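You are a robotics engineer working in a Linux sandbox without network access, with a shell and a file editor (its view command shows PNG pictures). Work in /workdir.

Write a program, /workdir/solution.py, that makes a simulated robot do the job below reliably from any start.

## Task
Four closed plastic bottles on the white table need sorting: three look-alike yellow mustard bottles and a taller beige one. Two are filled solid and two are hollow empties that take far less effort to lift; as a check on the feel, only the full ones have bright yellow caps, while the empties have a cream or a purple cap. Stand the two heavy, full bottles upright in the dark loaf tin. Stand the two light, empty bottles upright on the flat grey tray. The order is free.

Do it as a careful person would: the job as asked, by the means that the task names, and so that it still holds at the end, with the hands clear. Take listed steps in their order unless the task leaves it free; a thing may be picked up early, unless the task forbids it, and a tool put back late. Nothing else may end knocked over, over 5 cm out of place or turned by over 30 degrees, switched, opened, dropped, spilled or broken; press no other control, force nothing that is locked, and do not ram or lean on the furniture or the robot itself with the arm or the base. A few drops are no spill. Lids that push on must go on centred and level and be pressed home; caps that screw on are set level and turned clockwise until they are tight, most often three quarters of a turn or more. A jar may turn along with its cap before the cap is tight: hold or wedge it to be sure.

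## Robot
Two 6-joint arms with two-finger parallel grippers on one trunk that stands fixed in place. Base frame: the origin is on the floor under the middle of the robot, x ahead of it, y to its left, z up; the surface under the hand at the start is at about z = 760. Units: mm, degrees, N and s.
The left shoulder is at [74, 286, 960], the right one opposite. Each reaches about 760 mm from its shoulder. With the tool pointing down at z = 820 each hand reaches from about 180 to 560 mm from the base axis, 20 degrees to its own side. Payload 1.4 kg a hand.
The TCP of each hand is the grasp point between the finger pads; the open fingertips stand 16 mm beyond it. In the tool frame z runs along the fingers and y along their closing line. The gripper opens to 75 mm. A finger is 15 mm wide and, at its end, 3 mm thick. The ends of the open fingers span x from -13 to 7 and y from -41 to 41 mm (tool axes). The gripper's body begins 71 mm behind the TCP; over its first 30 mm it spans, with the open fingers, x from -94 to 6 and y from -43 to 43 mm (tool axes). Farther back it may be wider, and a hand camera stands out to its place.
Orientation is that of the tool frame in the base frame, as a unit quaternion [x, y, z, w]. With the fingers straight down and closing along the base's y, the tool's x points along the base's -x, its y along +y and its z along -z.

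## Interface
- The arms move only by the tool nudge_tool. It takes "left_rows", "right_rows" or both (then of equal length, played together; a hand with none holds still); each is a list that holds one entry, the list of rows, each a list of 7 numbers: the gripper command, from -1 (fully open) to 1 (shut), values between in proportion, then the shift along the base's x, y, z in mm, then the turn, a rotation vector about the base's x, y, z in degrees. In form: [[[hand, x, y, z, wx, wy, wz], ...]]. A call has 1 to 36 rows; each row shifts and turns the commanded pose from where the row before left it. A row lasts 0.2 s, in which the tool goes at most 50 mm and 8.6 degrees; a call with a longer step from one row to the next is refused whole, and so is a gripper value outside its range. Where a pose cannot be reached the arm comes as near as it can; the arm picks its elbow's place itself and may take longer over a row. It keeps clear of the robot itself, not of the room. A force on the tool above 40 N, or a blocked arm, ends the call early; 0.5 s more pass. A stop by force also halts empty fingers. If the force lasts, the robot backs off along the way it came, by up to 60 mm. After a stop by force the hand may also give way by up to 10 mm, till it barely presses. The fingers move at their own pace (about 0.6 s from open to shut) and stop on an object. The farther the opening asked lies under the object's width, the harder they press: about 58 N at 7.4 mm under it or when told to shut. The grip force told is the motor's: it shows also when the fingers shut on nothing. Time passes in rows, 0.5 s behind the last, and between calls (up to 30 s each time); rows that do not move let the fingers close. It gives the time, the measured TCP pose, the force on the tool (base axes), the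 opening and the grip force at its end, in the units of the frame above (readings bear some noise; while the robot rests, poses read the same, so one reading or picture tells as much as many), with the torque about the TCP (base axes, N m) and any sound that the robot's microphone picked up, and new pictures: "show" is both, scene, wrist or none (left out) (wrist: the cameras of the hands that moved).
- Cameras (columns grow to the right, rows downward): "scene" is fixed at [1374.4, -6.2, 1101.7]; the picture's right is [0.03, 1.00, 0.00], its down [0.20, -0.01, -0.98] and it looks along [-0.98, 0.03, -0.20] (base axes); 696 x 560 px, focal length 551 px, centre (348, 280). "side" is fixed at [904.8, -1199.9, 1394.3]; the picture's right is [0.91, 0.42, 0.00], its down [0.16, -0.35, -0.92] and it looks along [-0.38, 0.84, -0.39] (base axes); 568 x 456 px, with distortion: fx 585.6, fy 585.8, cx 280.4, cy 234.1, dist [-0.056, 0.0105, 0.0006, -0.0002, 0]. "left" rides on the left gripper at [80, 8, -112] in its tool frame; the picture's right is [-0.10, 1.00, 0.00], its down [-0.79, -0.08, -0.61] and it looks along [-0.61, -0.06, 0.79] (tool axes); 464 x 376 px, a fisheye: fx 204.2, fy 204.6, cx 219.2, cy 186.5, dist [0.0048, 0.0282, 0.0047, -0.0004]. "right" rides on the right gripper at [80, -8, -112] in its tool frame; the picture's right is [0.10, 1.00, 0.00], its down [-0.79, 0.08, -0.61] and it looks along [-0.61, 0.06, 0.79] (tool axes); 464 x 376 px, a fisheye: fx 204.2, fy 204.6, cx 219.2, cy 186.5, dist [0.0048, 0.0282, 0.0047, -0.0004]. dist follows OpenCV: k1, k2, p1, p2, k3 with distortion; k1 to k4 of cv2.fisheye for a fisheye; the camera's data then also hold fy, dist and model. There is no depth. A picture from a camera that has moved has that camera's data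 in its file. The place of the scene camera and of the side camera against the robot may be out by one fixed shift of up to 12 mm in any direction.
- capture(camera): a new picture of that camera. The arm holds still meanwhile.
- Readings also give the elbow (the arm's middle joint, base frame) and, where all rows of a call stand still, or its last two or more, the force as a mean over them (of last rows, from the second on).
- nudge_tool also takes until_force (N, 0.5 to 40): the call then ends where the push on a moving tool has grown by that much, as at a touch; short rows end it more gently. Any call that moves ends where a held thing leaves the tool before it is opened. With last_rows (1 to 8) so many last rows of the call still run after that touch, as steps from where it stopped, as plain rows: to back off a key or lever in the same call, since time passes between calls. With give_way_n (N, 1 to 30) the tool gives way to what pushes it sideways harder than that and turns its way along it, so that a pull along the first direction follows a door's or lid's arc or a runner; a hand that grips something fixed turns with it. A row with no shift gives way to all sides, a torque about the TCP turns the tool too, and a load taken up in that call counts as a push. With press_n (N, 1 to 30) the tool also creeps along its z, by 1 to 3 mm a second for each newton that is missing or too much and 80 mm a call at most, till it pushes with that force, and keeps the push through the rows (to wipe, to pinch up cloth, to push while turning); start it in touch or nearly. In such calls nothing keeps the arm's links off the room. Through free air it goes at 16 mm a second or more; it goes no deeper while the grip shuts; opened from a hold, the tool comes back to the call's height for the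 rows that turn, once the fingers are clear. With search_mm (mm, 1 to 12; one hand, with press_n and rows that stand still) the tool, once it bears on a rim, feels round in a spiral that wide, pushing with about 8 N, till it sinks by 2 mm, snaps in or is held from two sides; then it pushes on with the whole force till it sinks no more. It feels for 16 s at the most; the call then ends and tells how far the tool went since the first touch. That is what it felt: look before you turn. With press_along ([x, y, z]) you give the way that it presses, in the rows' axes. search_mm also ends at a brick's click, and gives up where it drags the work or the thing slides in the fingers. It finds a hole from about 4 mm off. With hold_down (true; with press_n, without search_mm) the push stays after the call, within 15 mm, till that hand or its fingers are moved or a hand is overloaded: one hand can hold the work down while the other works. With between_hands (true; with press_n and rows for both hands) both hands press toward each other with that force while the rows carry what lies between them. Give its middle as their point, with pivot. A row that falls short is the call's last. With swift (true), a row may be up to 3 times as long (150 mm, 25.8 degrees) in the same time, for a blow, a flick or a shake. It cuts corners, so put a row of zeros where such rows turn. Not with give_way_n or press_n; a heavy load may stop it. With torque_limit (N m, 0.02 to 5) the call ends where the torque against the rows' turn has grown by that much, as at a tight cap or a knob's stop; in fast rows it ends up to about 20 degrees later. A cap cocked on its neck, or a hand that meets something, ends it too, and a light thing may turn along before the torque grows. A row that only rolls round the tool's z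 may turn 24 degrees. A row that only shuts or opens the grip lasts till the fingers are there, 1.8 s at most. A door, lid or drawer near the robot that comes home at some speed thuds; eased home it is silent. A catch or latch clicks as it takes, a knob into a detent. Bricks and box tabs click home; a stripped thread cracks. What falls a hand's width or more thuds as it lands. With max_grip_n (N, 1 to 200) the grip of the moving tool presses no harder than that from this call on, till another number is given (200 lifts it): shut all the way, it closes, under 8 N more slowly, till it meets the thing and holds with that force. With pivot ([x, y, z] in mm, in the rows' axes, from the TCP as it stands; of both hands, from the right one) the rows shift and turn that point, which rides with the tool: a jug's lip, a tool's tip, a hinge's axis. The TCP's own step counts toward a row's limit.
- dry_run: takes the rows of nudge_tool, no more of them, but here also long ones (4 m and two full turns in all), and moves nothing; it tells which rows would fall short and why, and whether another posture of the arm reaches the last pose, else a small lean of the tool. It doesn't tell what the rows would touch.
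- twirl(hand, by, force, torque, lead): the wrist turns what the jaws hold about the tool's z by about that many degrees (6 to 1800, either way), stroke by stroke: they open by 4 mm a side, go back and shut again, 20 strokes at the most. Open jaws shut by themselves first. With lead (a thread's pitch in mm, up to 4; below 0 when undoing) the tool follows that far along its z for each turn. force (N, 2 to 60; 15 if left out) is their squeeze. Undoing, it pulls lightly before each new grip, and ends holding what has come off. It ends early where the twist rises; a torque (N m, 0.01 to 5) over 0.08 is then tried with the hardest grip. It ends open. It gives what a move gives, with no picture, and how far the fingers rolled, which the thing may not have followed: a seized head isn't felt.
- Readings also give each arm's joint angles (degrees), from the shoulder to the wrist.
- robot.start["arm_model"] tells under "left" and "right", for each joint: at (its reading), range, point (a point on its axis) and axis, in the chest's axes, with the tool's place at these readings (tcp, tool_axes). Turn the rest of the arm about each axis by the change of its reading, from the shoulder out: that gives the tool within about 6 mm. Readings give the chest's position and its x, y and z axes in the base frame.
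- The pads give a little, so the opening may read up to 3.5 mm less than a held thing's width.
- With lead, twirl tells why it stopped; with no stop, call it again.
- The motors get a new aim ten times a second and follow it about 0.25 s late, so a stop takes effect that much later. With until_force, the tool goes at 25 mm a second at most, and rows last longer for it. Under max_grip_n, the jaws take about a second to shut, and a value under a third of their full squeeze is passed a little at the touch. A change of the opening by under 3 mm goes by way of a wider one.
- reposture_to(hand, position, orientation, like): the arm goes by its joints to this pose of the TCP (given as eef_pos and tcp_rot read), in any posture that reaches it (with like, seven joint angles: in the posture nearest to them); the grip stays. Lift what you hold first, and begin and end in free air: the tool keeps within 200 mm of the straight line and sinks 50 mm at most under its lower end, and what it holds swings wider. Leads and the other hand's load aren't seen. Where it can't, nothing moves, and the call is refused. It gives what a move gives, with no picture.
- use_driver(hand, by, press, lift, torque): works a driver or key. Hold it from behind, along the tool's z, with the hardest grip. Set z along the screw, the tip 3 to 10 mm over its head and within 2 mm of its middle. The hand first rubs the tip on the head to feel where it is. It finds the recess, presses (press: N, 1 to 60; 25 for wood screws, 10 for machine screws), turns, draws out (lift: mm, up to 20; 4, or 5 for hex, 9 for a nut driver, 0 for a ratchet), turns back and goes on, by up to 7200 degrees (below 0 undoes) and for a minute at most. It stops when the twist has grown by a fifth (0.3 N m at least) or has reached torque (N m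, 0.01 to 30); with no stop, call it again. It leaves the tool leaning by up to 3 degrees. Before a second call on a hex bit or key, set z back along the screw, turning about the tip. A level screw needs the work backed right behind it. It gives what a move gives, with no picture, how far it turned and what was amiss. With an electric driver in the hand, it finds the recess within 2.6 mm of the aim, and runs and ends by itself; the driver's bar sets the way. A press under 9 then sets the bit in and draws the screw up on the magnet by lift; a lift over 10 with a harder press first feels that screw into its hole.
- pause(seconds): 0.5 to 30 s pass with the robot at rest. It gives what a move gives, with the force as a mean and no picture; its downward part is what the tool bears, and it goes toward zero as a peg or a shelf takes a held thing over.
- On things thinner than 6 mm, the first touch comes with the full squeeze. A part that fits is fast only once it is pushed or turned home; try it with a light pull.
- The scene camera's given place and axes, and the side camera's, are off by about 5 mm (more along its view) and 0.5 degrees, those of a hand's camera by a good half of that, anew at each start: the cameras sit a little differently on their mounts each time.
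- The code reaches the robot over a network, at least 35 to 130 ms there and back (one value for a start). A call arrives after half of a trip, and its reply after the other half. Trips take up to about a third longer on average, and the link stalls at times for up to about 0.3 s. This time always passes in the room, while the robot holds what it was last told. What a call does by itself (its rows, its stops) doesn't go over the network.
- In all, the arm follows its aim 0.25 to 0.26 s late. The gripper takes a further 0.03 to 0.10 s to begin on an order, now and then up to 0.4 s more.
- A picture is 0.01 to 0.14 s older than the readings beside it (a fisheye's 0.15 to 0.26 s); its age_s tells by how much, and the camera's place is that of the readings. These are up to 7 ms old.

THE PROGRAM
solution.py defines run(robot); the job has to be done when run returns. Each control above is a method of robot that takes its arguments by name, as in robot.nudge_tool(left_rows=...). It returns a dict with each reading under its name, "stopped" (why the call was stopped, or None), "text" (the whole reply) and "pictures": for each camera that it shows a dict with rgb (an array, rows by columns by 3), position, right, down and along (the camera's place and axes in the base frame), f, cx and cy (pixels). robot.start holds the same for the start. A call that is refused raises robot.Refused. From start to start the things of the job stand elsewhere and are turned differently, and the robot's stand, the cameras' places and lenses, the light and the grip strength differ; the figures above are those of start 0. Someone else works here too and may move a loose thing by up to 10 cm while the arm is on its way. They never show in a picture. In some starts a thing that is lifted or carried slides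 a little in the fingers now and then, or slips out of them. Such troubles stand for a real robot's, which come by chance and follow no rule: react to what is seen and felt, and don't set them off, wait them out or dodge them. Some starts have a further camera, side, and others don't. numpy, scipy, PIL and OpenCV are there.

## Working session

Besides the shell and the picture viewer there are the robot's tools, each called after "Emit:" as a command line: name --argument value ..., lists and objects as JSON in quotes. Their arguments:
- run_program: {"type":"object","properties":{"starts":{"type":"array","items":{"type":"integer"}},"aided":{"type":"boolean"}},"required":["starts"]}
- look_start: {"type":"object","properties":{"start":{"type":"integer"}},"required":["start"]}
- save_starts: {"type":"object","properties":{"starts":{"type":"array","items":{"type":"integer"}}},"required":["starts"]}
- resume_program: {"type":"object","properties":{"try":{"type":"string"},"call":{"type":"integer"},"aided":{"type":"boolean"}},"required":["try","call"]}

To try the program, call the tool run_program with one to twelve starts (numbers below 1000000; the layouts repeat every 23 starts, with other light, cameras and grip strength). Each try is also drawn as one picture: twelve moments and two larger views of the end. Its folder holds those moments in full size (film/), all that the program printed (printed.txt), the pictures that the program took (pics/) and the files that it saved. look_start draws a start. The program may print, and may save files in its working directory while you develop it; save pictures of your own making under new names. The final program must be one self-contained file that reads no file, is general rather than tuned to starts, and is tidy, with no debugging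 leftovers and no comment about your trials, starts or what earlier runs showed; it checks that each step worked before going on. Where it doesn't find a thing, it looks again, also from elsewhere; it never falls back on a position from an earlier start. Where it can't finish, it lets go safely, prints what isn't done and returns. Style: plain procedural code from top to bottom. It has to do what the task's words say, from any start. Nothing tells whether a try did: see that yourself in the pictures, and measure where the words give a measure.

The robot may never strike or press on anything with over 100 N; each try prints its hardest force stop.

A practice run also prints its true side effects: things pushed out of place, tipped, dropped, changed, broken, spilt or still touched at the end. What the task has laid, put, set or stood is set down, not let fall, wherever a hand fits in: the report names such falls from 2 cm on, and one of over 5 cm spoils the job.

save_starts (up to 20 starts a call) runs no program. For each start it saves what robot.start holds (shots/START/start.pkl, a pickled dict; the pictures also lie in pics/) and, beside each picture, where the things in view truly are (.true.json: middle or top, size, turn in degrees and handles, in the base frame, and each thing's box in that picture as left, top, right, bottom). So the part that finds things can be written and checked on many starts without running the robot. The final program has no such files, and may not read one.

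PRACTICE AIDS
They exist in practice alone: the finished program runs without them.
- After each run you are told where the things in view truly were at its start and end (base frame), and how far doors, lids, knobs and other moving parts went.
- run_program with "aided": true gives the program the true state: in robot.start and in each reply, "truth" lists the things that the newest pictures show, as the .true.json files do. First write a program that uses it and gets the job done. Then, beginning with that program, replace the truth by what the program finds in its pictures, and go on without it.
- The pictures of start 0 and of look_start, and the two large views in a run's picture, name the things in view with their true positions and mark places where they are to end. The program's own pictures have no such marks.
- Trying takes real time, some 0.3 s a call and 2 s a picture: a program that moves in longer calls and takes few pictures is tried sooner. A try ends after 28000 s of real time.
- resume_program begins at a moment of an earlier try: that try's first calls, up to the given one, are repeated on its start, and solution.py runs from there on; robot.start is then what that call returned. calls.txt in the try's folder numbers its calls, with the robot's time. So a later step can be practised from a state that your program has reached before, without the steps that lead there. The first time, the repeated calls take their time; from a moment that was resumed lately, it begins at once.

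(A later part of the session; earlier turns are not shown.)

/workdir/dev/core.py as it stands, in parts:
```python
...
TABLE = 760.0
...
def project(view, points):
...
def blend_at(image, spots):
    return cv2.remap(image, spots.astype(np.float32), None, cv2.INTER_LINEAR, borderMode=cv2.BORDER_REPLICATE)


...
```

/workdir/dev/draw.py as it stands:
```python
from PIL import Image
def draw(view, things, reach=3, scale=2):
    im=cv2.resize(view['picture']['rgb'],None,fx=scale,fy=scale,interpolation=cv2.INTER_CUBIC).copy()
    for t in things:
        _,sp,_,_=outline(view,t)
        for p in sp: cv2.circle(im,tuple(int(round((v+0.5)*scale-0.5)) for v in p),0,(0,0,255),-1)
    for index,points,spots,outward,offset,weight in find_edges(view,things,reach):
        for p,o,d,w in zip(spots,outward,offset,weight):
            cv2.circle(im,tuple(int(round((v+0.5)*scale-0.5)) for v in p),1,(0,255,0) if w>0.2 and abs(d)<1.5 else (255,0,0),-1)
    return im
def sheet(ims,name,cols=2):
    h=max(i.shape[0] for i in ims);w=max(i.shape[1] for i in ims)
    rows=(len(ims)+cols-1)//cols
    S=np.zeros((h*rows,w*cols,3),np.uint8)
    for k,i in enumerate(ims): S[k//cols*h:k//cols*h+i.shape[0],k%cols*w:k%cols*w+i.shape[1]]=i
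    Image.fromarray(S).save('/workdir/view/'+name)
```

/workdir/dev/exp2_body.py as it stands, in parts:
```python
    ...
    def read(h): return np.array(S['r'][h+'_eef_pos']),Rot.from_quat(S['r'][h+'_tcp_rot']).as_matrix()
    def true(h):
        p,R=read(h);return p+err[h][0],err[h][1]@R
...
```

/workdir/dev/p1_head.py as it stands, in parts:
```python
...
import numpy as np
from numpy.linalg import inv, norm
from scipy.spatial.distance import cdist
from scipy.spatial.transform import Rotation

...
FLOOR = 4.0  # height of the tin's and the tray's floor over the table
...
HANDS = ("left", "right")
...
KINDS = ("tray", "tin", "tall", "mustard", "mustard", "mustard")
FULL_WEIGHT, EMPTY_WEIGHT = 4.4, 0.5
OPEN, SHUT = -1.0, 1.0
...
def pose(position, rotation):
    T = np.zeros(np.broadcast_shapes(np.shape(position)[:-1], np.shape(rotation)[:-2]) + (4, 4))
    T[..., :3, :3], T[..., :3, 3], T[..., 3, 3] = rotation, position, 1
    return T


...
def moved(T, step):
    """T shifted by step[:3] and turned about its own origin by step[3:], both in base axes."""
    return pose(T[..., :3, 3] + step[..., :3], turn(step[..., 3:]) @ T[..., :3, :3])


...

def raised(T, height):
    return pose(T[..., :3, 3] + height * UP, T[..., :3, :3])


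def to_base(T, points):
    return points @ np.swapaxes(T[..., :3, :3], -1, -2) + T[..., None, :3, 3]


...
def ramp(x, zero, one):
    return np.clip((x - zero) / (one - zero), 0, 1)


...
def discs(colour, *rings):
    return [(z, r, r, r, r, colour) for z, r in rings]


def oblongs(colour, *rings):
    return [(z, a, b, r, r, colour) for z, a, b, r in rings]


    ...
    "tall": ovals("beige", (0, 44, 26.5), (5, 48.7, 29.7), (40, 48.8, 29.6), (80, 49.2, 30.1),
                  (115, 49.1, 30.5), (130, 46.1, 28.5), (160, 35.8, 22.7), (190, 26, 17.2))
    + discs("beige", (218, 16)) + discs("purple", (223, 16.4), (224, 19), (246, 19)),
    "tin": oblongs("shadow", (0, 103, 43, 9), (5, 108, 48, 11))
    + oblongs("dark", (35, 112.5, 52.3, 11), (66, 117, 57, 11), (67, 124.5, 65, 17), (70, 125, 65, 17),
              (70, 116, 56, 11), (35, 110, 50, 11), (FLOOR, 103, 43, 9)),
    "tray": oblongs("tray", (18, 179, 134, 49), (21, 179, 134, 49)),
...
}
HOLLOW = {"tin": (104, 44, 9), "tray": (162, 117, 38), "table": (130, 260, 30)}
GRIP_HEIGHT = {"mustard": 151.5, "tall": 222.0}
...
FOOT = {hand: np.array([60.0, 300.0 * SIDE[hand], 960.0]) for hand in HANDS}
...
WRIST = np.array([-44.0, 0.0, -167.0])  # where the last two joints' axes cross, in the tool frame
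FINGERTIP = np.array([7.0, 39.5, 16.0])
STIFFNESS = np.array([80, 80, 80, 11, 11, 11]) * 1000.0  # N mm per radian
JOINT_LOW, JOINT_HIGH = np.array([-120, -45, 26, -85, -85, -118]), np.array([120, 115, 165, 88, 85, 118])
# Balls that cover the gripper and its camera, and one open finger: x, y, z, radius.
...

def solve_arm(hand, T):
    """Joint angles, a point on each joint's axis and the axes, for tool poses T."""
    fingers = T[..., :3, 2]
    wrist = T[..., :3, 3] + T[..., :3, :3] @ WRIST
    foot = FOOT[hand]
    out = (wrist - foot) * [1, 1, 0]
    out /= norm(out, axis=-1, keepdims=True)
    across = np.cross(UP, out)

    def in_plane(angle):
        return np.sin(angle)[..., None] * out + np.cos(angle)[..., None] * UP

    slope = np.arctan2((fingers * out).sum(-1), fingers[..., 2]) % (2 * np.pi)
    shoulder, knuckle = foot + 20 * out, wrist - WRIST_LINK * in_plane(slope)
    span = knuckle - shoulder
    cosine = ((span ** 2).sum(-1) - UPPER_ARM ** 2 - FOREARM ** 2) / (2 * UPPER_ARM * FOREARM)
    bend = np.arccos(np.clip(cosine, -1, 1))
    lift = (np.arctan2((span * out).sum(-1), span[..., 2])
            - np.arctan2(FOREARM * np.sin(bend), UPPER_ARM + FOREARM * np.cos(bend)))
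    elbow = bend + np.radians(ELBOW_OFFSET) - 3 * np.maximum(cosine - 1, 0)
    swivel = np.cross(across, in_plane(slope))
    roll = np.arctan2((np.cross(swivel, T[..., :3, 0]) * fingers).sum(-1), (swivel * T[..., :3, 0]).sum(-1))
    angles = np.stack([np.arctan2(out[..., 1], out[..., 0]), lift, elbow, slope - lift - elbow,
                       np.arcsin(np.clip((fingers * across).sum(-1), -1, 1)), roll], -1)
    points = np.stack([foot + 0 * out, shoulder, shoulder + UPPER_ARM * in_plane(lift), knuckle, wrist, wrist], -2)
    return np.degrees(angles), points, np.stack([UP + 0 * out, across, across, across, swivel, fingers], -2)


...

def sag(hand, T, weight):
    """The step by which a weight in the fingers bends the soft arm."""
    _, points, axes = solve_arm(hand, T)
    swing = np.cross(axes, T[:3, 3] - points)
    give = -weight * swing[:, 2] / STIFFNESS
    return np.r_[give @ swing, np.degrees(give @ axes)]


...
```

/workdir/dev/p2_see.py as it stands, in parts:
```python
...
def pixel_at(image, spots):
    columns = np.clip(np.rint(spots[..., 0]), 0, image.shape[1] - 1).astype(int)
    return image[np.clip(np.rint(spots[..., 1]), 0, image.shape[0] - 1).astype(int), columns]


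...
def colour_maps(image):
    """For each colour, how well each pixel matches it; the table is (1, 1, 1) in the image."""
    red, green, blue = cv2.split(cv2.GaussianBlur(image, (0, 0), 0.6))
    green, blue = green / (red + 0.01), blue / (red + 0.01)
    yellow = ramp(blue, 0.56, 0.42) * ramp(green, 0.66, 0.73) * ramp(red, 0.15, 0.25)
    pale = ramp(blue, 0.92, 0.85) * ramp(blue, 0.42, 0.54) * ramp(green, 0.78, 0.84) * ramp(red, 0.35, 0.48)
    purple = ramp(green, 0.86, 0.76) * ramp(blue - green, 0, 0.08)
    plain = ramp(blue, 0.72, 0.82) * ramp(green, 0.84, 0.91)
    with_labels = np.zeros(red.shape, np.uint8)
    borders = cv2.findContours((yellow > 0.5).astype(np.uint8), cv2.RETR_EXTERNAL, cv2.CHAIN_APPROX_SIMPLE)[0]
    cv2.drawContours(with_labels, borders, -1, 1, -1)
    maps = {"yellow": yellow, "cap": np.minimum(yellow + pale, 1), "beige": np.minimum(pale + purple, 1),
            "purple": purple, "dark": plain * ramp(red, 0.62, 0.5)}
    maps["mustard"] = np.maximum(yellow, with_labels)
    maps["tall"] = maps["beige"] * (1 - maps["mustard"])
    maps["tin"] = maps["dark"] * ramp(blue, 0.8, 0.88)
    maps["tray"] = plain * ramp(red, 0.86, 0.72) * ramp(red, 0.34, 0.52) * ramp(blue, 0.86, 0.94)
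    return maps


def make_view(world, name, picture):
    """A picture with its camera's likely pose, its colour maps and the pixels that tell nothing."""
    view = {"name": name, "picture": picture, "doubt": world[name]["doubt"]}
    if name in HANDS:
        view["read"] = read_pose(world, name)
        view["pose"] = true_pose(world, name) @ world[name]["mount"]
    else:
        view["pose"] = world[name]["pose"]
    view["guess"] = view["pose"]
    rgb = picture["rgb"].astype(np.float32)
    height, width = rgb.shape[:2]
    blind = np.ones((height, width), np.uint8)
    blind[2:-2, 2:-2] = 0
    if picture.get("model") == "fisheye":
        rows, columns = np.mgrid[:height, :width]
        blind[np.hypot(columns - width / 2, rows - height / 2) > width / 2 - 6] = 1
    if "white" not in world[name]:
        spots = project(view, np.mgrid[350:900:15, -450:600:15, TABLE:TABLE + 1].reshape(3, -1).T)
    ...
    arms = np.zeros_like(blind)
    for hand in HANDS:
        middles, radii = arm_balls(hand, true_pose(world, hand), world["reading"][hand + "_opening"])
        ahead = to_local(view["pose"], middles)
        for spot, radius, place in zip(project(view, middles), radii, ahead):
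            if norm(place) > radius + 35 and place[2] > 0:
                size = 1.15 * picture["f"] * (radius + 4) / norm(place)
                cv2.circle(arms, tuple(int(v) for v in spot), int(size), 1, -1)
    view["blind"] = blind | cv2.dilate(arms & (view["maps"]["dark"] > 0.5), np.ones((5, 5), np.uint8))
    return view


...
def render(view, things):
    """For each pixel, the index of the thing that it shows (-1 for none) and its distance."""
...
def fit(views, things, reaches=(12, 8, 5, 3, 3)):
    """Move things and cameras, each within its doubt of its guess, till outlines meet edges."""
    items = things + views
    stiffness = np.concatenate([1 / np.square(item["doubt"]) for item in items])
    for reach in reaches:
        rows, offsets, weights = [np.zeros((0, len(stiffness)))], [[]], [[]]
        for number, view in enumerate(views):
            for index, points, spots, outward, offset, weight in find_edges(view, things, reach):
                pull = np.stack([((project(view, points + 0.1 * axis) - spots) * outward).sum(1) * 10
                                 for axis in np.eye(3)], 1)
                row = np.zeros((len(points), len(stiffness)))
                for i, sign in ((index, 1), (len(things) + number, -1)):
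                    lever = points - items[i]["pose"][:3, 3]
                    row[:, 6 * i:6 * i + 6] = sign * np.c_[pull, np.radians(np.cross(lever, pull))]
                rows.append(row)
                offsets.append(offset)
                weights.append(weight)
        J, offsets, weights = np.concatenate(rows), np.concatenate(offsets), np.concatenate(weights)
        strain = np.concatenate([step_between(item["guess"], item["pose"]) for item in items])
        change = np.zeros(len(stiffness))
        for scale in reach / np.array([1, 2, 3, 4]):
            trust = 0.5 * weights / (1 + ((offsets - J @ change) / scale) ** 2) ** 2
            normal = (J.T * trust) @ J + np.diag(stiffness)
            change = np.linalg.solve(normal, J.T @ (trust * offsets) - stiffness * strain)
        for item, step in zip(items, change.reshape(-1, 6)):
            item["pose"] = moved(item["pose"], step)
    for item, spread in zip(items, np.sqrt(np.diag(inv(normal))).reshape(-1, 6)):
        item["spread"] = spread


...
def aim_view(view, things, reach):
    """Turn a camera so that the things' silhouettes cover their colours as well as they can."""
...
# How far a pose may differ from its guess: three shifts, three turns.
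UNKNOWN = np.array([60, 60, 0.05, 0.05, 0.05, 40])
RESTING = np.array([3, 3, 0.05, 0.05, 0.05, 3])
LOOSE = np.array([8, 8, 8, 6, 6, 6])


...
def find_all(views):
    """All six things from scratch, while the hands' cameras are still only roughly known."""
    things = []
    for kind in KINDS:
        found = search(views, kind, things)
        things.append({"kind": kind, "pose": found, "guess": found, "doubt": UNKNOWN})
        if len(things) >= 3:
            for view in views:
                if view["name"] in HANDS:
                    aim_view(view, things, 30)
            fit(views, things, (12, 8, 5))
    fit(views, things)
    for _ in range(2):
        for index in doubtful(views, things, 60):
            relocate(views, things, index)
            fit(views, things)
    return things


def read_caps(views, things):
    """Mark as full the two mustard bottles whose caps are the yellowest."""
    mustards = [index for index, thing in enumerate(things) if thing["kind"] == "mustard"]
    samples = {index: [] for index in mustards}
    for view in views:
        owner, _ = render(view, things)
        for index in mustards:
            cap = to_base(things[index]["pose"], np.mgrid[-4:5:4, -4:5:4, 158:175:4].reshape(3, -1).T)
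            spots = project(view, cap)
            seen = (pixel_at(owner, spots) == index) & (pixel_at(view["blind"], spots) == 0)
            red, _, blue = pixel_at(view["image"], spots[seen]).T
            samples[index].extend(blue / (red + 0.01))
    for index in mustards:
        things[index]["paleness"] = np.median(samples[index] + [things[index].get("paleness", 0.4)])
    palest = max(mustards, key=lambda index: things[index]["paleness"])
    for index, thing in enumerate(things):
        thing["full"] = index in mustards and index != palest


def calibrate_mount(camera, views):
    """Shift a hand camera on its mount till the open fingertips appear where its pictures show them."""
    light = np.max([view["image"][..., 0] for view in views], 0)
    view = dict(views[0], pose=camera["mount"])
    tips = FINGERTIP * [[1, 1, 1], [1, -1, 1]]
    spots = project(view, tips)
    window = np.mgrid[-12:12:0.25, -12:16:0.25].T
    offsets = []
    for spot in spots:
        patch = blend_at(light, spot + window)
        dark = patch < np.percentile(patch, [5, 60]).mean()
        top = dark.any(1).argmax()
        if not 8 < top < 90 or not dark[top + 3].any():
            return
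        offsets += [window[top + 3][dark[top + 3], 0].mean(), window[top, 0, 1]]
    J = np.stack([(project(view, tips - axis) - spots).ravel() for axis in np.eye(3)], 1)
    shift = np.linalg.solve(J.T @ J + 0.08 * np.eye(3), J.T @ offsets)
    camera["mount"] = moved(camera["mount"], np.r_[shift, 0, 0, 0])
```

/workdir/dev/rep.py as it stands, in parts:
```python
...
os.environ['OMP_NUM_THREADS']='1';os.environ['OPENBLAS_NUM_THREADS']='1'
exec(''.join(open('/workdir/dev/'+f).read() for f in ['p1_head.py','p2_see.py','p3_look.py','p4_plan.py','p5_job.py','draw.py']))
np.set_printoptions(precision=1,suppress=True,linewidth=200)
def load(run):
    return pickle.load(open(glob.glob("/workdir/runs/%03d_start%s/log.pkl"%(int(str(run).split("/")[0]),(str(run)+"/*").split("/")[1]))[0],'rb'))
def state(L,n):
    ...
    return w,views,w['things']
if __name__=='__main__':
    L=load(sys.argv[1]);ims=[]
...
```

View /workdir/view/a.png

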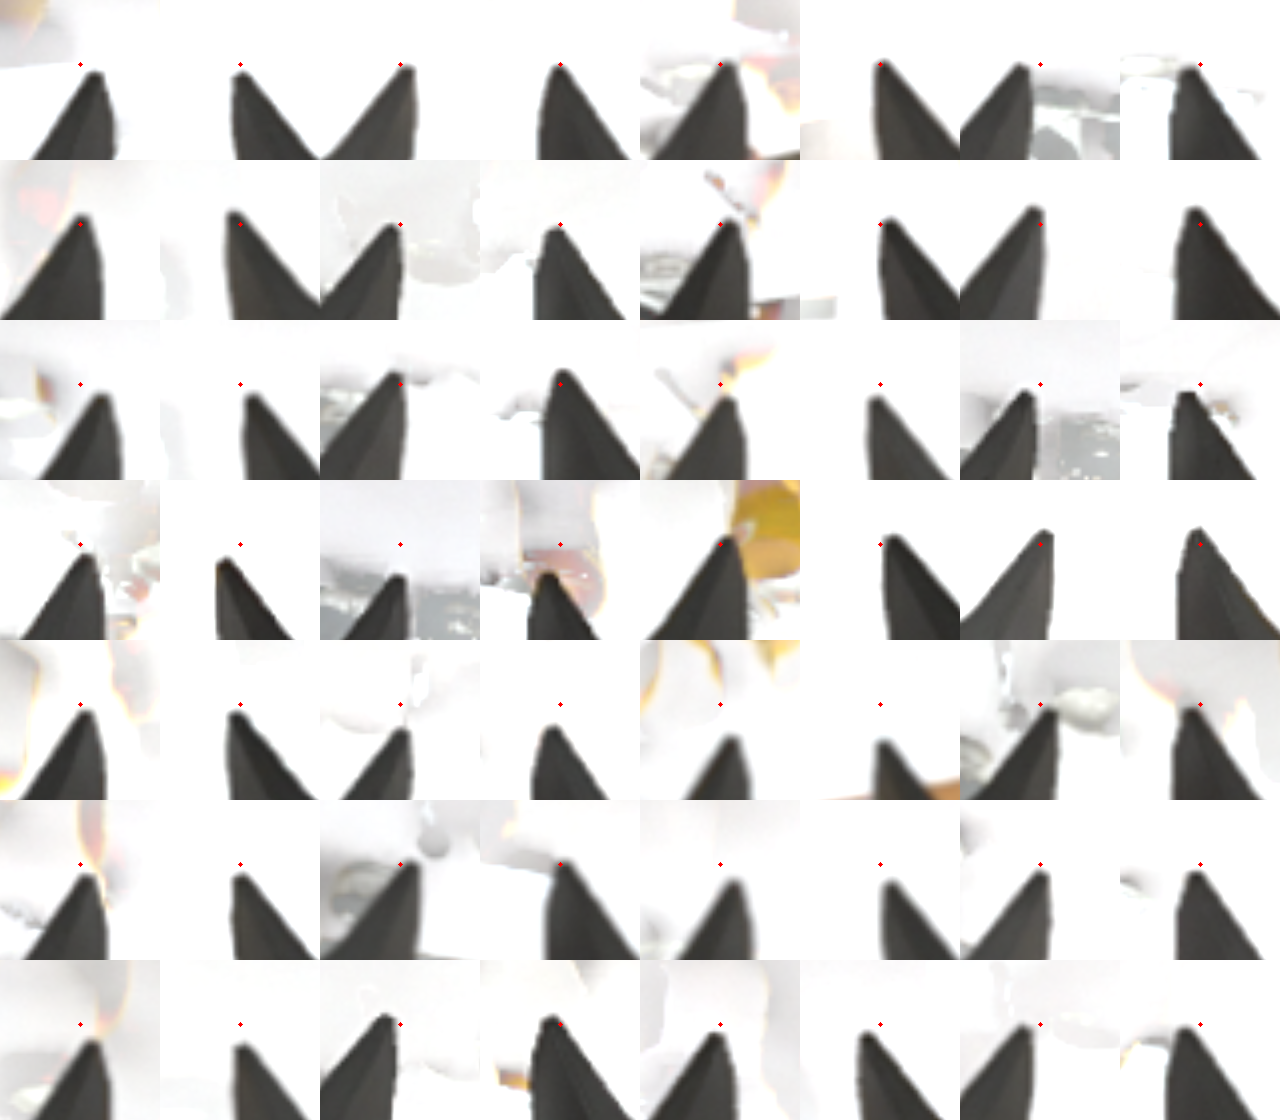

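```bash
cd /workdir/dev; cat > t20.py <<'E'
import json,glob,numpy as np
for s in range(23):
    T={}
    for f in glob.glob(f'/workdir/shots/{s}/pics/*.true.json'):
        d=json.load(open(f));d=d if isinstance(d,list) else d.get('things',d)
        for t in d: T[t['name']]=t
    if s==0: print({k:v.get('size') for k,v in T.items()})
    c=lambda k:np.array(T[k].get('centre',T[k].get('top')))[:2].astype(int).tolist() if k in T else None
    print(s,'honey',c('honey mustard bottle'),'must',c('mustard bottle'),'tray',c('object tray'),'tin',c('loaf tin'),'dish',c('dip dish'),'spoon',c('teaspoon'),'scale',c('kitchen scale'))
E
python3 t20.py
```

```text
{'cleanser bottle': [99.0, 61.0, 243.0], 'object tray': [360.0, 270.0, 22.0], 'mild mustard bottle': [91.0, 55.0, 160.0], 'mustard bottle': [91.0, 55.0, 160.0], 'honey mustard bottle': [91.0, 55.0, 160.0], 'cleanser cap': [38.0, 38.0, 22.0], 'nozzle cap': [37.0, 37.0, 34.0], 'loaf tin': [250.0, 130.0, 70.0]}
0 honey [656, -37] must [466, -5] tray [529, -347] tin [464, 378] dish None spoon None scale None
1 honey [663, -32] must [679, 85] tray [603, -414] tin [623, 352] dish None spoon None scale None
2 honey [608, -16] must [633, 148] tray [536, -329] tin [561, 367] dish None spoon None scale None
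3 honey [657, 93] must [498, 193] tray [487, -322] tin [491, 390] dish None spoon None scale None
4 honey [679, 13] must [542, 12] tray [546, -462] tin [445, 233] dish None spoon None scale None
5 honey [681, 332] must [493, 406] tray [474, -182] tin [466, 588] dish None spoon None scale None
6 honey [733, 179] must [629, 215] tray [636, -195] tin [602, 455] dish None spoon None scale None
7 honey [734, 152] must [650, 277] tray [574, -159] tin [452, 521] dish None spoon None scale None
8 honey [648, -81] must [531, 134] tray [504, -441] tin [514, 362] dish None spoon None scale None
9 honey [706, 115] must [661, 344] tray [613, -245] tin [417, 435] dish None spoon None scale None
10 honey [668, 83] must [531, 195] tray [528, -292] tin [435, 410] dish None spoon None scale None
11 honey [627, 139] must [534, 259] tray [574, -147] tin [461, 443] dish None spoon None scale None
12 honey [711, 96] must [498, 219] tray [498, -125] tin [461, 488] dish None spoon None scale None
13 honey [669, 138] must [570, 227] tray [455, -202] tin [518, 573] dish None spoon None scale None
14 honey [750, -82] must [616, 172] tray [522, -435] tin None dish None spoon None scale None
15 honey [614, 38] must [579, 185] tray [437, -292] tin [570, 323] dish None spoon None scale None
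16 honey [625, -35] must [625, 160] tray [564, -253] tin [423, 489] dish None spoon None scale None
17 honey [676, 98] must [540, 217] tray [465, -385] tin [500, 414] dish None spoon None scale None
18 honey [782, -47] must [625, 84] tray [488, -355] tin [425, 305] dish None spoon None scale None
19 honey [730, 4] must [453, 149] tray [577, -414] tin [565, 430] dish None spoon None scale None
20 honey [629, 28] must [542, 129] tray [554, -353] tin [509, 423] dish None spoon None scale None
21 honey [724, -60] must [661, 95] tray [544, -399] tin [498, 333] dish None spoon None scale None
22 honey [624, 14] must [478, 259] tray [633, -242] tin [667, 423] dish None spoon None scale None
```

```bash
cd /workdir/dev; cat > t21.py <<'E'
exec(open('rep.py').read().split("if __name__")[0])
for r in ['8/%d'%s for s in range(8)]+['9/%d'%s for s in range(8,20)]:
    start,LOG,STATES=load(r);T={}
    for i,e in enumerate([('s',{},start)]+LOG):
        for t in e[2].get('truth',[]):
            if 'cap' not in t['name'] and 'bottle' not in t['name']: T.setdefault(t['name'],(i,t.get('centre',t.get('top')),t.get('size')))
    print(r,{k:v if 'tin' not in k and 'tray' not in k else v[1][:2] for k,v in T.items()})
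E
python3 t21.py | cut -c1-330
python3 - <<'E'
exec(open('/workdir/dev/rep.py').read().split("if __name__")[0])
ims=[]
for r in ['9/9','9/18','8/6','9/14']:
    w,views,things=state(load(r),12)
    v=[v for v in views if v['name']=='scene'][0]
    G=np.mgrid[150:1150:2,800:-800:-2].transpose(1,2,0)[::-1].astype(float)
    P=np.dstack([G,np.full(G.shape[:2],TABLE)])
    im=blend_at(v['picture']['rgb'],project(v,P)).copy()
    for x in range(200,1150,100): im[(1148-x)//2,:]=(255,0,0);cv2.putText(im,str(x),(2,(1148-x)//2-2),0,0.5,(255,0,0))
    for y in range(-700,800,100): im[:,(800-y)//2]=(0,0,255) if y else (0,255,0)
    ims.append(im)
sheet(ims,'a.png')
E
```

```text
8/0 {'object tray': [529.0, -347.0], 'loaf tin': [464.0, 378.0], 'kitchen scale tare button': (13, [884.0, -55.0, 779.0], None), 'dip dish': (13, [810.0, -259.0, 775.0], [85.0, 83.0, 30.0]), 'kitchen scale': (13, [970.0, 0.0, 769.0], [170.0, 220.0, 18.0]), 'teaspoon': (13, [830.0, -344.0, 767.0], [140.0, 29.0, 14.0]), 'can of tu
8/1 {'object tray': [603.0, -414.0], 'loaf tin': [623.0, 352.0], 'dip dish': (46, [960.0, -262.0, 775.0], [85.0, 83.0, 30.0]), 'teaspoon': (52, [980.0, -347.0, 767.0], [140.0, 29.0, 14.0]), 'kitchen scale tare button': (66, [1034.0, 45.0, 779.0], None), 'scale power button': (134, [1008.0, 100.0, 770.0], None)}
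8/2 {'object tray': [536.0, -329.0], 'loaf tin': [561.0, 367.0], 'dip dish': (41, [910.0, -230.0, 775.0], [85.0, 83.0, 30.0]), 'teaspoon': (41, [930.0, -315.0, 767.0], [140.0, 29.0, 14.0]), 'kitchen scale tare button': (67, [984.0, 95.0, 779.0], None), 'scale power button': (67, [958.0, 150.0, 770.0], None)}
8/3 {'object tray': [487.0, -322.0], 'loaf tin': [491.0, 390.0], 'kitchen scale tare button': (179, [984.0, 95.0, 779.0], None), 'dip dish': (179, [910.0, -199.0, 775.0], [85.0, 83.0, 30.0]), 'scale power button': (187, [958.0, 150.0, 770.0], None), 'kitchen scale': (194, [1070.0, 150.0, 769.0], [170.0, 220.0, 18.0])}
8/4 {'object tray': [546.0, -462.0], 'loaf tin': [445.0, 233.0], 'dip dish': (13, [910.0, -329.0, 775.0], [85.0, 83.0, 30.0]), 'teaspoon': (42, [930.0, -414.0, 767.0], [140.0, 29.0, 14.0]), 'kitchen scale tare button': (201, [984.0, -5.0, 779.0], None), 'kitchen scale': (203, [1070.0, 50.0, 769.0], [170.0, 220.0, 18.0]), 'scale 
8/5 {'object tray': [474.0, -182.0], 'loaf tin': [466.0, 588.0], 'kitchen scale tare button': (135, [984.0, 95.0, 779.0], None), 'scale power button': (143, [958.0, 150.0, 770.0], None), 'dip dish': (148, [910.0, -17.0, 775.0], [85.0, 83.0, 30.0])}
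8/6 {'object tray': [636.0, -195.0], 'loaf tin': [602.0, 455.0], 'dip dish': (61, [960.0, -121.0, 775.0], [85.0, 83.0, 30.0]), 'teaspoon': (61, [980.0, -206.0, 767.0], [140.0, 29.0, 14.0]), 'kitchen scale tare button': (98, [1034.0, 95.0, 779.0], None), 'scale power button': (124, [1008.0, 150.0, 770.0], None), 'kitchen scale': 
8/7 {'object tray': [574.0, -159.0], 'loaf tin': [452.0, 521.0], 'dip dish': (43, [910.0, -59.0, 775.0], [85.0, 83.0, 30.0]), 'teaspoon': (43, [930.0, -144.0, 767.0], [140.0, 29.0, 14.0]), 'kitchen scale tare button': (129, [984.0, 95.0, 779.0], None), 'kitchen scale': (189, [1070.0, 150.0, 769.0], [170.0, 220.0, 18.0])}
9/8 {'object tray': [504.0, -441.0], 'loaf tin': [514.0, 362.0], 'dip dish': (40, [910.0, -258.0, 775.0], [85.0, 83.0, 30.0]), 'teaspoon': (45, [930.0, -343.0, 767.0], [140.0, 29.0, 14.0]), 'kitchen scale tare button': (64, [984.0, 45.0, 779.0], None), 'scale power button': (64, [958.0, 100.0, 770.0], None)}
9/9 {'object tray': [613.0, -245.0], 'loaf tin': [417.0, 435.0], 'teaspoon': (48, [930.0, -150.0, 767.0], [140.0, 29.0, 14.0]), 'dip dish': (217, [910.0, -65.0, 775.0], [85.0, 83.0, 30.0]), 'kitchen scale tare button': (217, [984.0, 95.0, 779.0], None), 'kitchen scale': (217, [1070.0, 150.0, 769.0], [170.0, 220.0, 18.0]), 'scale
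9/10 {'object tray': [528.0, -292.0], 'loaf tin': [435.0, 410.0], 'dip dish': (50, [807.0, -210.0, 775.0], [85.0, 83.0, 30.0]), 'teaspoon': (50, [827.0, -295.0, 767.0], [140.0, 29.0, 14.0]), 'scale power button': (83, [908.0, 100.0, 770.0], None), 'kitchen scale tare button': (132, [934.0, 45.0, 779.0], None), 'kitchen scale': (
9/11 {'object tray': [574.0, -147.0], 'loaf tin': [461.0, 443.0], 'dip dish': (39, [910.0, -85.0, 775.0], [85.0, 83.0, 30.0]), 'teaspoon': (39, [930.0, -170.0, 767.0], [140.0, 29.0, 14.0]), 'kitchen scale tare button': (66, [984.0, 95.0, 779.0], None)}
9/12 {'object tray': [498.0, -125.0], 'loaf tin': [461.0, 488.0], 'dip dish': (41, [860.0, -38.0, 775.0], [85.0, 83.0, 30.0]), 'teaspoon': (41, [880.0, -123.0, 767.0], [140.0, 29.0, 14.0]), 'kitchen scale': (125, [1020.0, 150.0, 769.0], [170.0, 220.0, 18.0]), 'scale power button': (131, [908.0, 150.0, 770.0], None), 'kitchen sca
9/13 {'object tray': [455.0, -202.0], 'loaf tin': [518.0, 573.0], 'scale power button': (143, [958.0, 100.0, 770.0], None), 'kitchen scale tare button': (143, [984.0, 45.0, 779.0], None), 'dip dish': (143, [910.0, -99.0, 775.0], [85.0, 83.0, 30.0]), 'kitchen scale': (152, [1070.0, 100.0, 769.0], [170.0, 220.0, 18.0])}
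9/14 {'object tray': [522.0, -435.0], 'loaf tin': [533.0, 375.0], 'kitchen scale tare button': (186, [984.0, -5.0, 779.0], None), 'scale power button': (186, [958.0, 50.0, 770.0], None), 'dip dish': (186, [910.0, -290.0, 775.0], [85.0, 83.0, 30.0]), 'kitchen scale': (186, [1070.0, 50.0, 769.0], [170.0, 220.0, 18.0]), 'teaspoon':
9/15 {'object tray': [437.0, -292.0], 'loaf tin': [570.0, 323.0], 'scale power button': (240, [908.0, 50.0, 770.0], None), 'dip dish': (240, [860.0, -190.0, 775.0], [85.0, 83.0, 30.0]), 'kitchen scale': (249, [1020.0, 50.0, 769.0], [170.0, 220.0, 18.0])}
9/16 {'object tray': [564.0, -253.0], 'loaf tin': [423.0, 489.0], 'dip dish': (48, [860.0, -162.0, 775.0], [85.0, 83.0, 30.0]), 'teaspoon': (48, [880.0, -247.0, 767.0], [140.0, 29.0, 14.0]), 'kitchen scale tare button': (80, [934.0, 45.0, 779.0], None), 'scale power button': (80, [908.0, 100.0, 770.0], None), 'kitchen scale': (1
9/17 {'object tray': [465.0, -385.0], 'loaf tin': [500.0, 414.0], 'scale power button': (182, [958.0, 100.0, 770.0], None), 'kitchen scale tare button': (182, [984.0, 45.0, 779.0], None), 'kitchen scale': (183, [1070.0, 100.0, 769.0], [170.0, 220.0, 18.0]), 'dip dish': (196, [910.0, -252.0, 775.0], [85.0, 83.0, 30.0])}
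9/18 {'object tray': [488.0, -355.0], 'loaf tin': [425.0, 305.0], 'scale power button': (161, [958.0, 150.0, 770.0], None), 'kitchen scale tare button': (161, [984.0, 95.0, 779.0], None), 'dip dish': (175, [910.0, -224.0, 775.0], [85.0, 83.0, 30.0]), 'teaspoon': (217, [930.0, -309.0, 767.0], [140.0, 29.0, 14.0]), 'kitchen scale'
9/19 {'object tray': [577.0, -414.0], 'loaf tin': [565.0, 430.0], 'kitchen scale tare button': (186, [984.0, 45.0, 779.0], None), 'dip dish': (186, [938.0, -210.0, 775.0], [85.0, 83.0, 30.0]), 'kitchen scale': (186, [1070.0, 100.0, 769.0], [170.0, 220.0, 18.0]), 'teaspoon': (194, [958.0, -295.0, 767.0], [140.0, 29.0, 14.0])}
```

View /workdir/view/a.png

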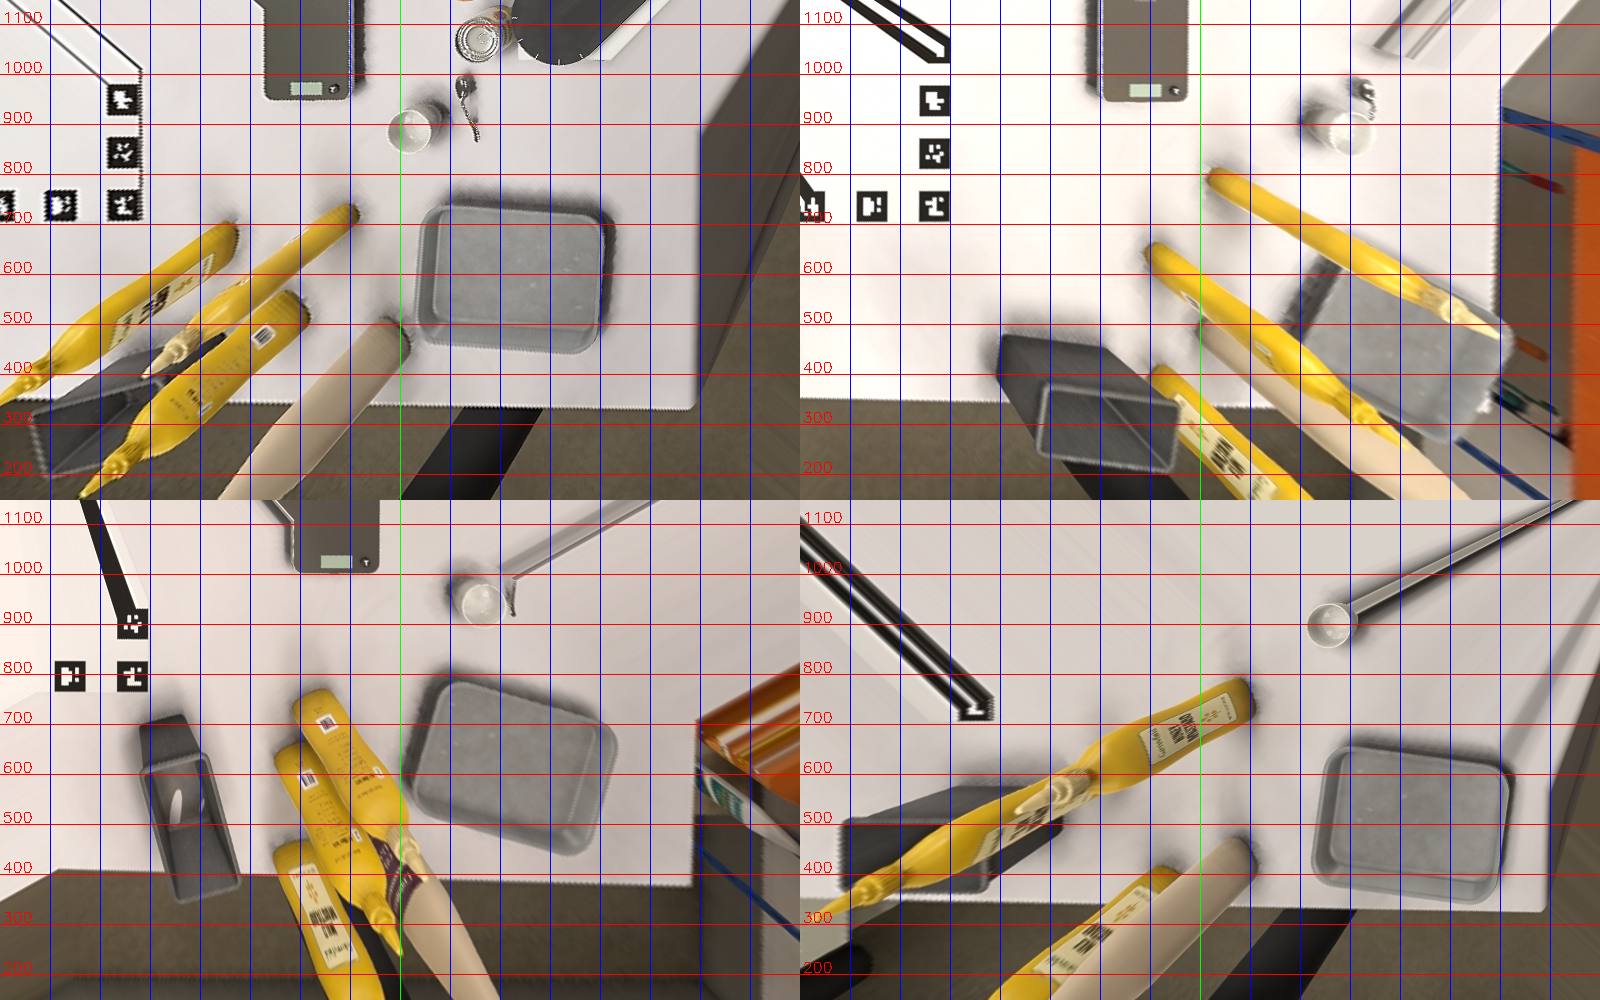

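```bash
cd /workdir/dev; mkdir -p v1 && cp p*.py rep.py v1/ && python3 - <<'E'
import re
s=open('p1_head.py').read()
s=s.replace("from numpy.linalg import inv, norm\n","from numpy.linalg import inv, norm\nfrom scipy.linalg import block_diag\n")
s=s.replace("FULL_WEIGHT, EMPTY_WEIGHT = 4.4, 0.5","FULL_WEIGHT, EMPTY_WEIGHT = 5.0, 0.9")
s=s.replace('''def raised(T, height):''','''def carry_step(source, target):
    """The matrix that makes a rigid step about one point into the same step about another."""
    matrix = np.eye(6)
    matrix[:3, 3:] = np.radians(np.cross(np.eye(3), target - source)).T
    return matrix


def covariance(*spreads):
    return np.diag(np.square(np.hstack(spreads, dtype=float)))


def raised(T, height):''')
s=s.replace('''(160, 35.8, 22.7), (190, 26, 17.2))
    + discs("beige", (218, 16)) + discs("purple", (223, 16.4), (224, 19), (246, 19)),''','''(160, 35.8, 22), (190, 26, 15.9),
                  (219, 16.5, 12.5)) + discs("purple", (220, 18.5), (246, 19)),''')
s=s.replace('''    + oblongs("dark", (35, 112.5, 52.3, 11), (66, 117, 57, 11), (67, 124.5, 65, 17), (70, 125, 65, 17),
              (70, 116, 56, 11), (35, 110, 50, 11), (FLOOR, 103, 43, 9)),''','''    + oblongs("dark", (35, 112.5, 52.3, 11), (66, 117, 57, 11))
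    + oblongs("rim", (67, 124.5, 65, 17), (70, 125, 65, 17), (70, 116, 56, 11))
    + oblongs("dark", (35, 110, 50, 11), (FLOOR, 103, 43, 9)),''')
s=s.replace('"table": (130, 260, 30)','"table": (110, 260, 30)')
i=s.index("def sag(hand")
s=s[:i]+'''def joint_steps(hand, T):
    """The tool's step for a degree of each joint, and each joint's lever on a weight at the TCP."""
    _, points, axes = solve_arm(hand, T)
    swing = np.cross(axes, T[:3, 3] - points)
    return np.c_[np.radians(swing), axes].T, swing[:, 2]


def sag(hand, T, weight):
    """The step by which a weight in the fingers bends the soft arm."""
    steps, levers = joint_steps(hand, T)
    return steps @ np.degrees(-weight * levers / STIFFNESS)


def fault_steps(hand, T):
    """The step from the read tool pose T toward the true one, for a unit of each of the arm's faults."""
    steps, _ = joint_steps(hand, T)
    droop = (carry_step(T[:3, 3], to_base(T, HAND_MIDDLE)[0]) @ steps)[2]
    return np.c_[carry_step(FOOT[hand], T[:3, 3]), steps, steps * droop, block_diag(T[:3, :3], T[:3, :3])]


def read_pose(world, hand):
    reading = world["reading"]
    return pose(reading[hand + "_eef_pos"], Rotation.from_quat(reading[hand + "_tcp_rot"]).as_matrix())


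def true_pose(world, hand):
    T = read_pose(world, hand)
    return moved(T, fault_steps(hand, T) @ world[hand]["faults"])


def as_read(world, hand, goal):
    """What the tool's pose will read when it truly is at the goal."""
    T = goal
    for _ in range(4):
        T = moved(goal, -fault_steps(hand, T) @ world[hand]["faults"])
    return T


'''
s=s.replace('''FINGERTIP = np.array([7.0, 39.5, 16.0])
''','''FINGERTIP = np.array([7.0, 39.5, 16.0])
HAND_MIDDLE = np.array([[-35.0, 0.0, -115.0]])
''')
s=s.replace('''

def solve_arm(''','''# The readings come from the motors. The true tool pose differs by faults that are learnt from the pictures:
# the foot's pose, each joint's zero, each joint's droop under the hand, and a rest in the tool's frame.
FAULTS = covariance([6, 6, 6, 0.7, 0.7, 0.1], [0.5, 0.4, 0.3, 2.5, 1.3, 2.3],
                    [0, 0.1, 0.1, 0.4, 0.4, 0.4], [2.8, 2.8, 2.8, 0.3, 0.3, 0.3])
FAULT_DRIFT = covariance(np.zeros(18), [1, 1, 1, 0.3, 0.3, 0.3])


def solve_arm(''')
open('p1_head.py','w').write(s)

s=open('p2_see.py').read()
s=s.replace('''"purple": purple, "dark": plain * ramp(red, 0.62, 0.5)}''','''"purple": purple, "dark": plain * ramp(red, 0.62, 0.5), "rim": plain * ramp(red, 0.82, 0.62)}''')
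s=s.replace('''    view = {"name": name, "picture": picture, "doubt": world[name]["doubt"]}
    if name in HANDS:
        view["read"] = read_pose(world, name)
        view["pose"] = true_pose(world, name) @ world[name]["mount"]
    else:
        view["pose"] = world[name]["pose"]
    view["guess"] = view["pose"]
''','''    view = {"name": name, "picture": picture}
    if name in HANDS:
        view["read"] = read_pose(world, name)
    guess_camera(world, view)
''')
s=s.replace('''def make_view(world, name, picture):''','''def guess_camera(world, view):
    """Set the view's camera to its likely pose, with the doubt in that."""
    camera = world[view["name"]]
    if view["name"] in HANDS:
        steps = fault_steps(view["name"], view["read"])
        tool = moved(view["read"], steps @ camera["faults"])
        T = tool @ camera["mount"]
        view["steps"] = carry_step(tool[:3, 3], T[:3, 3]) @ steps
        view.update(pose=T, guess=T, doubt=view["steps"] @ camera["doubt"] @ view["steps"].T)
    else:
        view.update(pose=camera["pose"], guess=camera["pose"], doubt=camera["doubt"])


def make_view(world, name, picture):''')
s=s.replace('''    view["blind"] = blind | cv2''','''    if name in HANDS:
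        gap = np.array([[7, 1, 16], [7, -1, 16], [7, -1, -40], [7, 1, -40]]) * [1, world["reading"][name + "_opening"] / 2, 1]
        cv2.fillConvexPoly(arms, project(view, to_base(true_pose(world, name), gap)).astype(np.int32), 0)
    view["blind"] = blind | cv2''')
s=s.replace('''    stiffness = np.concatenate([1 / np.square(item["doubt"]) for item in items])
''','''    stiffness = block_diag(*[inv(item["doubt"]) for item in items])
''')
s=s.replace('''        rows, offsets, weights = [np.zeros((0, len(stiffness)))], [[]], [[]]
        for number, view in enumerate(views):
''','''        rows, offsets, weights = [np.zeros((0, len(stiffness)))], [[]], [[]]
        ties = np.eye(len(stiffness))
        for number, view in enumerate(views, len(things)):
            for index, thing in enumerate(things):
                if thing["hand"] == view["name"]:
                    thing["guess"] = view["pose"] @ thing["from camera"]
                    ties[6 * index:6 * index + 6, 6 * number:6 * number + 6] = -carry_step(
                        view["pose"][:3, 3], thing["pose"][:3, 3])
''')
s=s.replace("((index, 1), (len(things) + number, -1))","((index, 1), (number, -1))")
s=s.replace('''            normal = (J.T * trust) @ J + np.diag(stiffness)
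            change = np.linalg.solve(normal, J.T @ (trust * offsets) - stiffness * strain)''','''            normal = (J.T * trust) @ J + ties.T @ stiffness @ ties
            change = np.linalg.solve(normal, J.T @ (trust * offsets) - ties.T @ stiffness @ strain)''')
s=s.replace('''    for item, spread in zip(items, np.sqrt(np.diag(inv(normal))).reshape(-1, 6)):
        item["spread"] = spread
''','''    remaining = inv(normal).reshape(len(items), 6, len(items), 6)
    for number, item in enumerate(items):
        item["doubt left"] = remaining[number, :, number]
''')
s=s.replace('''UNKNOWN = np.array([60, 60, 0.05, 0.05, 0.05, 40])
RESTING = np.array([3, 3, 0.05, 0.05, 0.05, 3])
LOOSE = np.array([8, 8, 8, 6, 6, 6])
''','''UNKNOWN = covariance(60, 60, 0.05, 0.05, 0.05, 40)
RESTING = covariance(3, 3, 0.05, 0.05, 0.05, 3)
PINCHED = covariance(1, 1, 1.5, 1.5, 1.5, 1.5)
''')
s=s.replace('''{"kind": kind, "pose": found, "guess": found, "doubt": UNKNOWN}''','''{"kind": kind, "pose": found, "guess": found, "doubt": UNKNOWN, "hand": None}''')
s=s.replace("aim_view(view, things, 30)","aim_view(view, things, 40)")
i=s.index("def read_caps")
s=s[:i]+'''def read_caps(views, things):
    """Note how pale each mustard bottle's cap is: the share of blue in it."""
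    owners = [render(view, things)[0] for view in views]
    for index, thing in enumerate(things):
        if thing["kind"] == "mustard":
            cap = to_base(thing["pose"], np.mgrid[-4:5:4, -4:5:4, 158:175:4].reshape(3, -1).T)
            samples = [thing.get("paleness", 0.42)]
            for view, owner in zip(views, owners):
                spots = project(view, cap)
                seen = (pixel_at(owner, spots) == index) & (pixel_at(view["blind"], spots) == 0)
                red, _, blue = pixel_at(view["image"], spots[seen]).T
                samples.extend(blue / (red + 0.01))
            thing["paleness"] = np.median(samples)


def calibrate_mount(camera, views):
    """Shift a hand camera on its mount till the open fingertips appear where its pictures show them."""
    lightest = np.max([view["image"][..., 0] for view in views], 0)
    view = dict(views[0], pose=camera["mount"])
    tips = FINGERTIP * [[1, 1, 1], [1, -1, 1]]
    spots = project(view, tips)
    window = np.mgrid[-16:16:0.25, -14:24:0.25].T
    offsets = []
    for spot in spots:
        _, blobs = cv2.connectedComponents((blend_at(lightest, spot + window) < 0.47).astype(np.uint8))
        finger = (blobs == np.bincount(blobs[-1], blobs[-1] > 0).argmax()) & (blobs > 0)
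        top = finger.any(1).argmax()
        if not 4 < top < 110 or finger[top + 3].sum() > 32:
            return
        offsets += [window[top + 3][finger[top + 3], 0].mean(), window[top, 0, 1] - 0.4]
    J = np.stack([(project(view, tips - axis) - spots).ravel() for axis in np.eye(3)], 1)
    shift = np.linalg.solve(J.T @ J + 0.08 * np.eye(3), J.T @ offsets)
    camera["mount"] = moved(camera["mount"], np.r_[shift, 0, 0, 0])


'''
open('p2_see.py','w').write(s)
E
cat > t22.py <<'E'
exec(open('rep.py').read().split("if __name__")[0])
for r,h,mount,white,pics,op in pickle.load(open('tips.pkl','rb')):
    o=[]
    for sel in (pics[:3],pics[:12],pics[1:3]):
        c={'mount':mount};calibrate_mount(c,[dict(picture=p,image=(p['rgb']/white).astype(np.float32)) for p in sel]);o.append(c['mount'][:3,3]-mount[:3,3])
    print(r,h,*o)
E
python3 t22.py
```

```text
8/0 left [ 1.9 -1.6 -0.7] [ 2.  -1.5 -0.9] [ 1.9 -1.6 -0.7]
8/0 right [2.  1.3 4.6] [2.4 1.3 4.4] [2.  1.3 4.6]
8/1 left [1.2 3.2 3.7] [1.2 3.2 4. ] [1.2 3.2 3.7]
8/1 right [ 1.3 -1.   3.2] [ 1.3 -1.   3. ] [ 1.3 -1.   3.2]
8/2 left [ 2.3  0.3 -5.4] [ 2.5  0.3 -5.5] [ 2.3  0.3 -5.4]
8/2 right [-2.   0.2  2.7] [-2.   0.3  2.6] [-2.   0.3  2.6]
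8/3 left [ 3.5  2.  -1.5] [ 3.5  2.  -1.7] [ 3.5  2.  -1.5]
8/3 right [-0.8  3.   0.7] [-0.8  3.   0.7] [-0.8  3.   0.7]
8/4 left [-1.5 -0.2  0.2] [-1.4 -0.1  0.1] [-1.5 -0.2  0.2]
8/4 right [-1.5  2.  -0.1] [-1.3  2.  -0.3] [-1.5  2.  -0.2]
8/5 left [-0.3  0.9  0.1] [-0.1  0.8  0. ] [-0.2  0.9 -0. ]
8/5 right [5.7 0.7 1.8] [5.5 0.7 2.1] [5.7 0.7 1.8]
8/6 left [ 3.  -1.3 -2. ] [ 3.  -1.3 -2.1] [ 3.  -1.3 -2. ]
8/6 right [ 1.2 -0.5 -1.3] [-0.1 -2.4  5.2] [ 1.2 -0.6 -1.4]
8/7 left [ 0.2 -1.  -0.7] [ 0.2 -0.9 -0.8] [ 0.1 -1.  -0.8]
8/7 right [-0.8  3.   2.5] [-0.7  2.9  2.4] [-0.8  3.   2.5]
9/8 left [-0.9  0.4 -2.3] [-0.8  0.4 -2.4] [-1.   0.3 -2.2]
9/8 right [-0.5  1.3  1.6] [-0.5  1.3  1.6] [-0.4  1.4  1.4]
9/9 left [-0.7 -1.9  0. ] [-0.6 -1.8 -0.1] [-0.7 -1.9  0. ]
9/9 right [-2.8  1.4 -1.2] [-2.7  1.3 -1.1] [-2.8  1.4 -1.3]
9/10 left [ 2.9 -2.9 -0.8] [ 3.1 -2.9 -0.9] [ 2.9 -2.9 -0.8]
9/10 right [-3.3  0.7  0.8] [-3.3  0.7  0.8] [-3.3  0.7  0.8]
9/11 left [ 3.3  0.  -0.8] [ 3.3  0.  -0.8] [ 3.3  0.  -0.8]
9/11 right [0.9 2.5 1.2] [0.9 2.6 1.1] [0.9 2.5 1.2]
9/12 left [ 4.2  1.3 -3.3] [ 4.4  1.3 -3.3] [ 4.3  1.2 -3.4]
9/12 right [5.7 1.  0.7] [5.7 1.  0.7] [5.7 1.  0.7]
9/13 left [-2.  -2.1  0.6] [-2.  -2.1  0.8] [-2.  -2.1  0.6]
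9/13 right [-1.3  0.  -3.1] [-0.6 -0.2 -1.7] [-1.4  0.  -3. ]
9/14 left [ 2.1  0.1 -1.2] [ 2.1  0.1 -1. ] [ 2.1  0.1 -1.2]
9/14 right [4.6 0.1 0.5] [4.6 0.1 0.5] [4.6 0.2 0.6]
9/15 left [ 6.4 -0.8  1.9] [ 6.4 -0.8  1.9] [ 6.4 -0.8  1.9]
9/15 right [ 3.  -0.3 -4. ] [ 3.  -0.3 -3.9] [ 3.1 -0.3 -4.1]
9/16 left [ 2.3 -0.4  0.1] [ 2.3 -0.5  0. ] [ 2.3 -0.4  0.1]
9/16 right [ 0.3 -1.3 -1.6] [ 0.3 -1.3 -1.6] [ 0.4 -1.3 -1.7]
9/17 left [ 3.1 -2.   1.4] [ 3.3 -1.9  1.2] [ 3.1 -2.   1.4]
9/17 right [ 1.6  0.3 -0.1] [ 1.6  0.3 -0.1] [ 1.6  0.2 -0.1]
9/18 left [ 4.1 -0.9 -0.1] [ 4.1 -0.9 -0. ] [ 4.1 -0.9 -0.1]
9/18 right [-2.   2.5  0.6] [-2.   2.4  0.8] [-2.1  2.5  0.7]
9/19 left [ 2.   1.9 -0.8] [ 2.   1.8 -0.8] [ 2.   1.9 -0.8]
9/19 right [0.3 3.  1. ] [0.3 3.  1. ] [0.3 3.  0.9]
```

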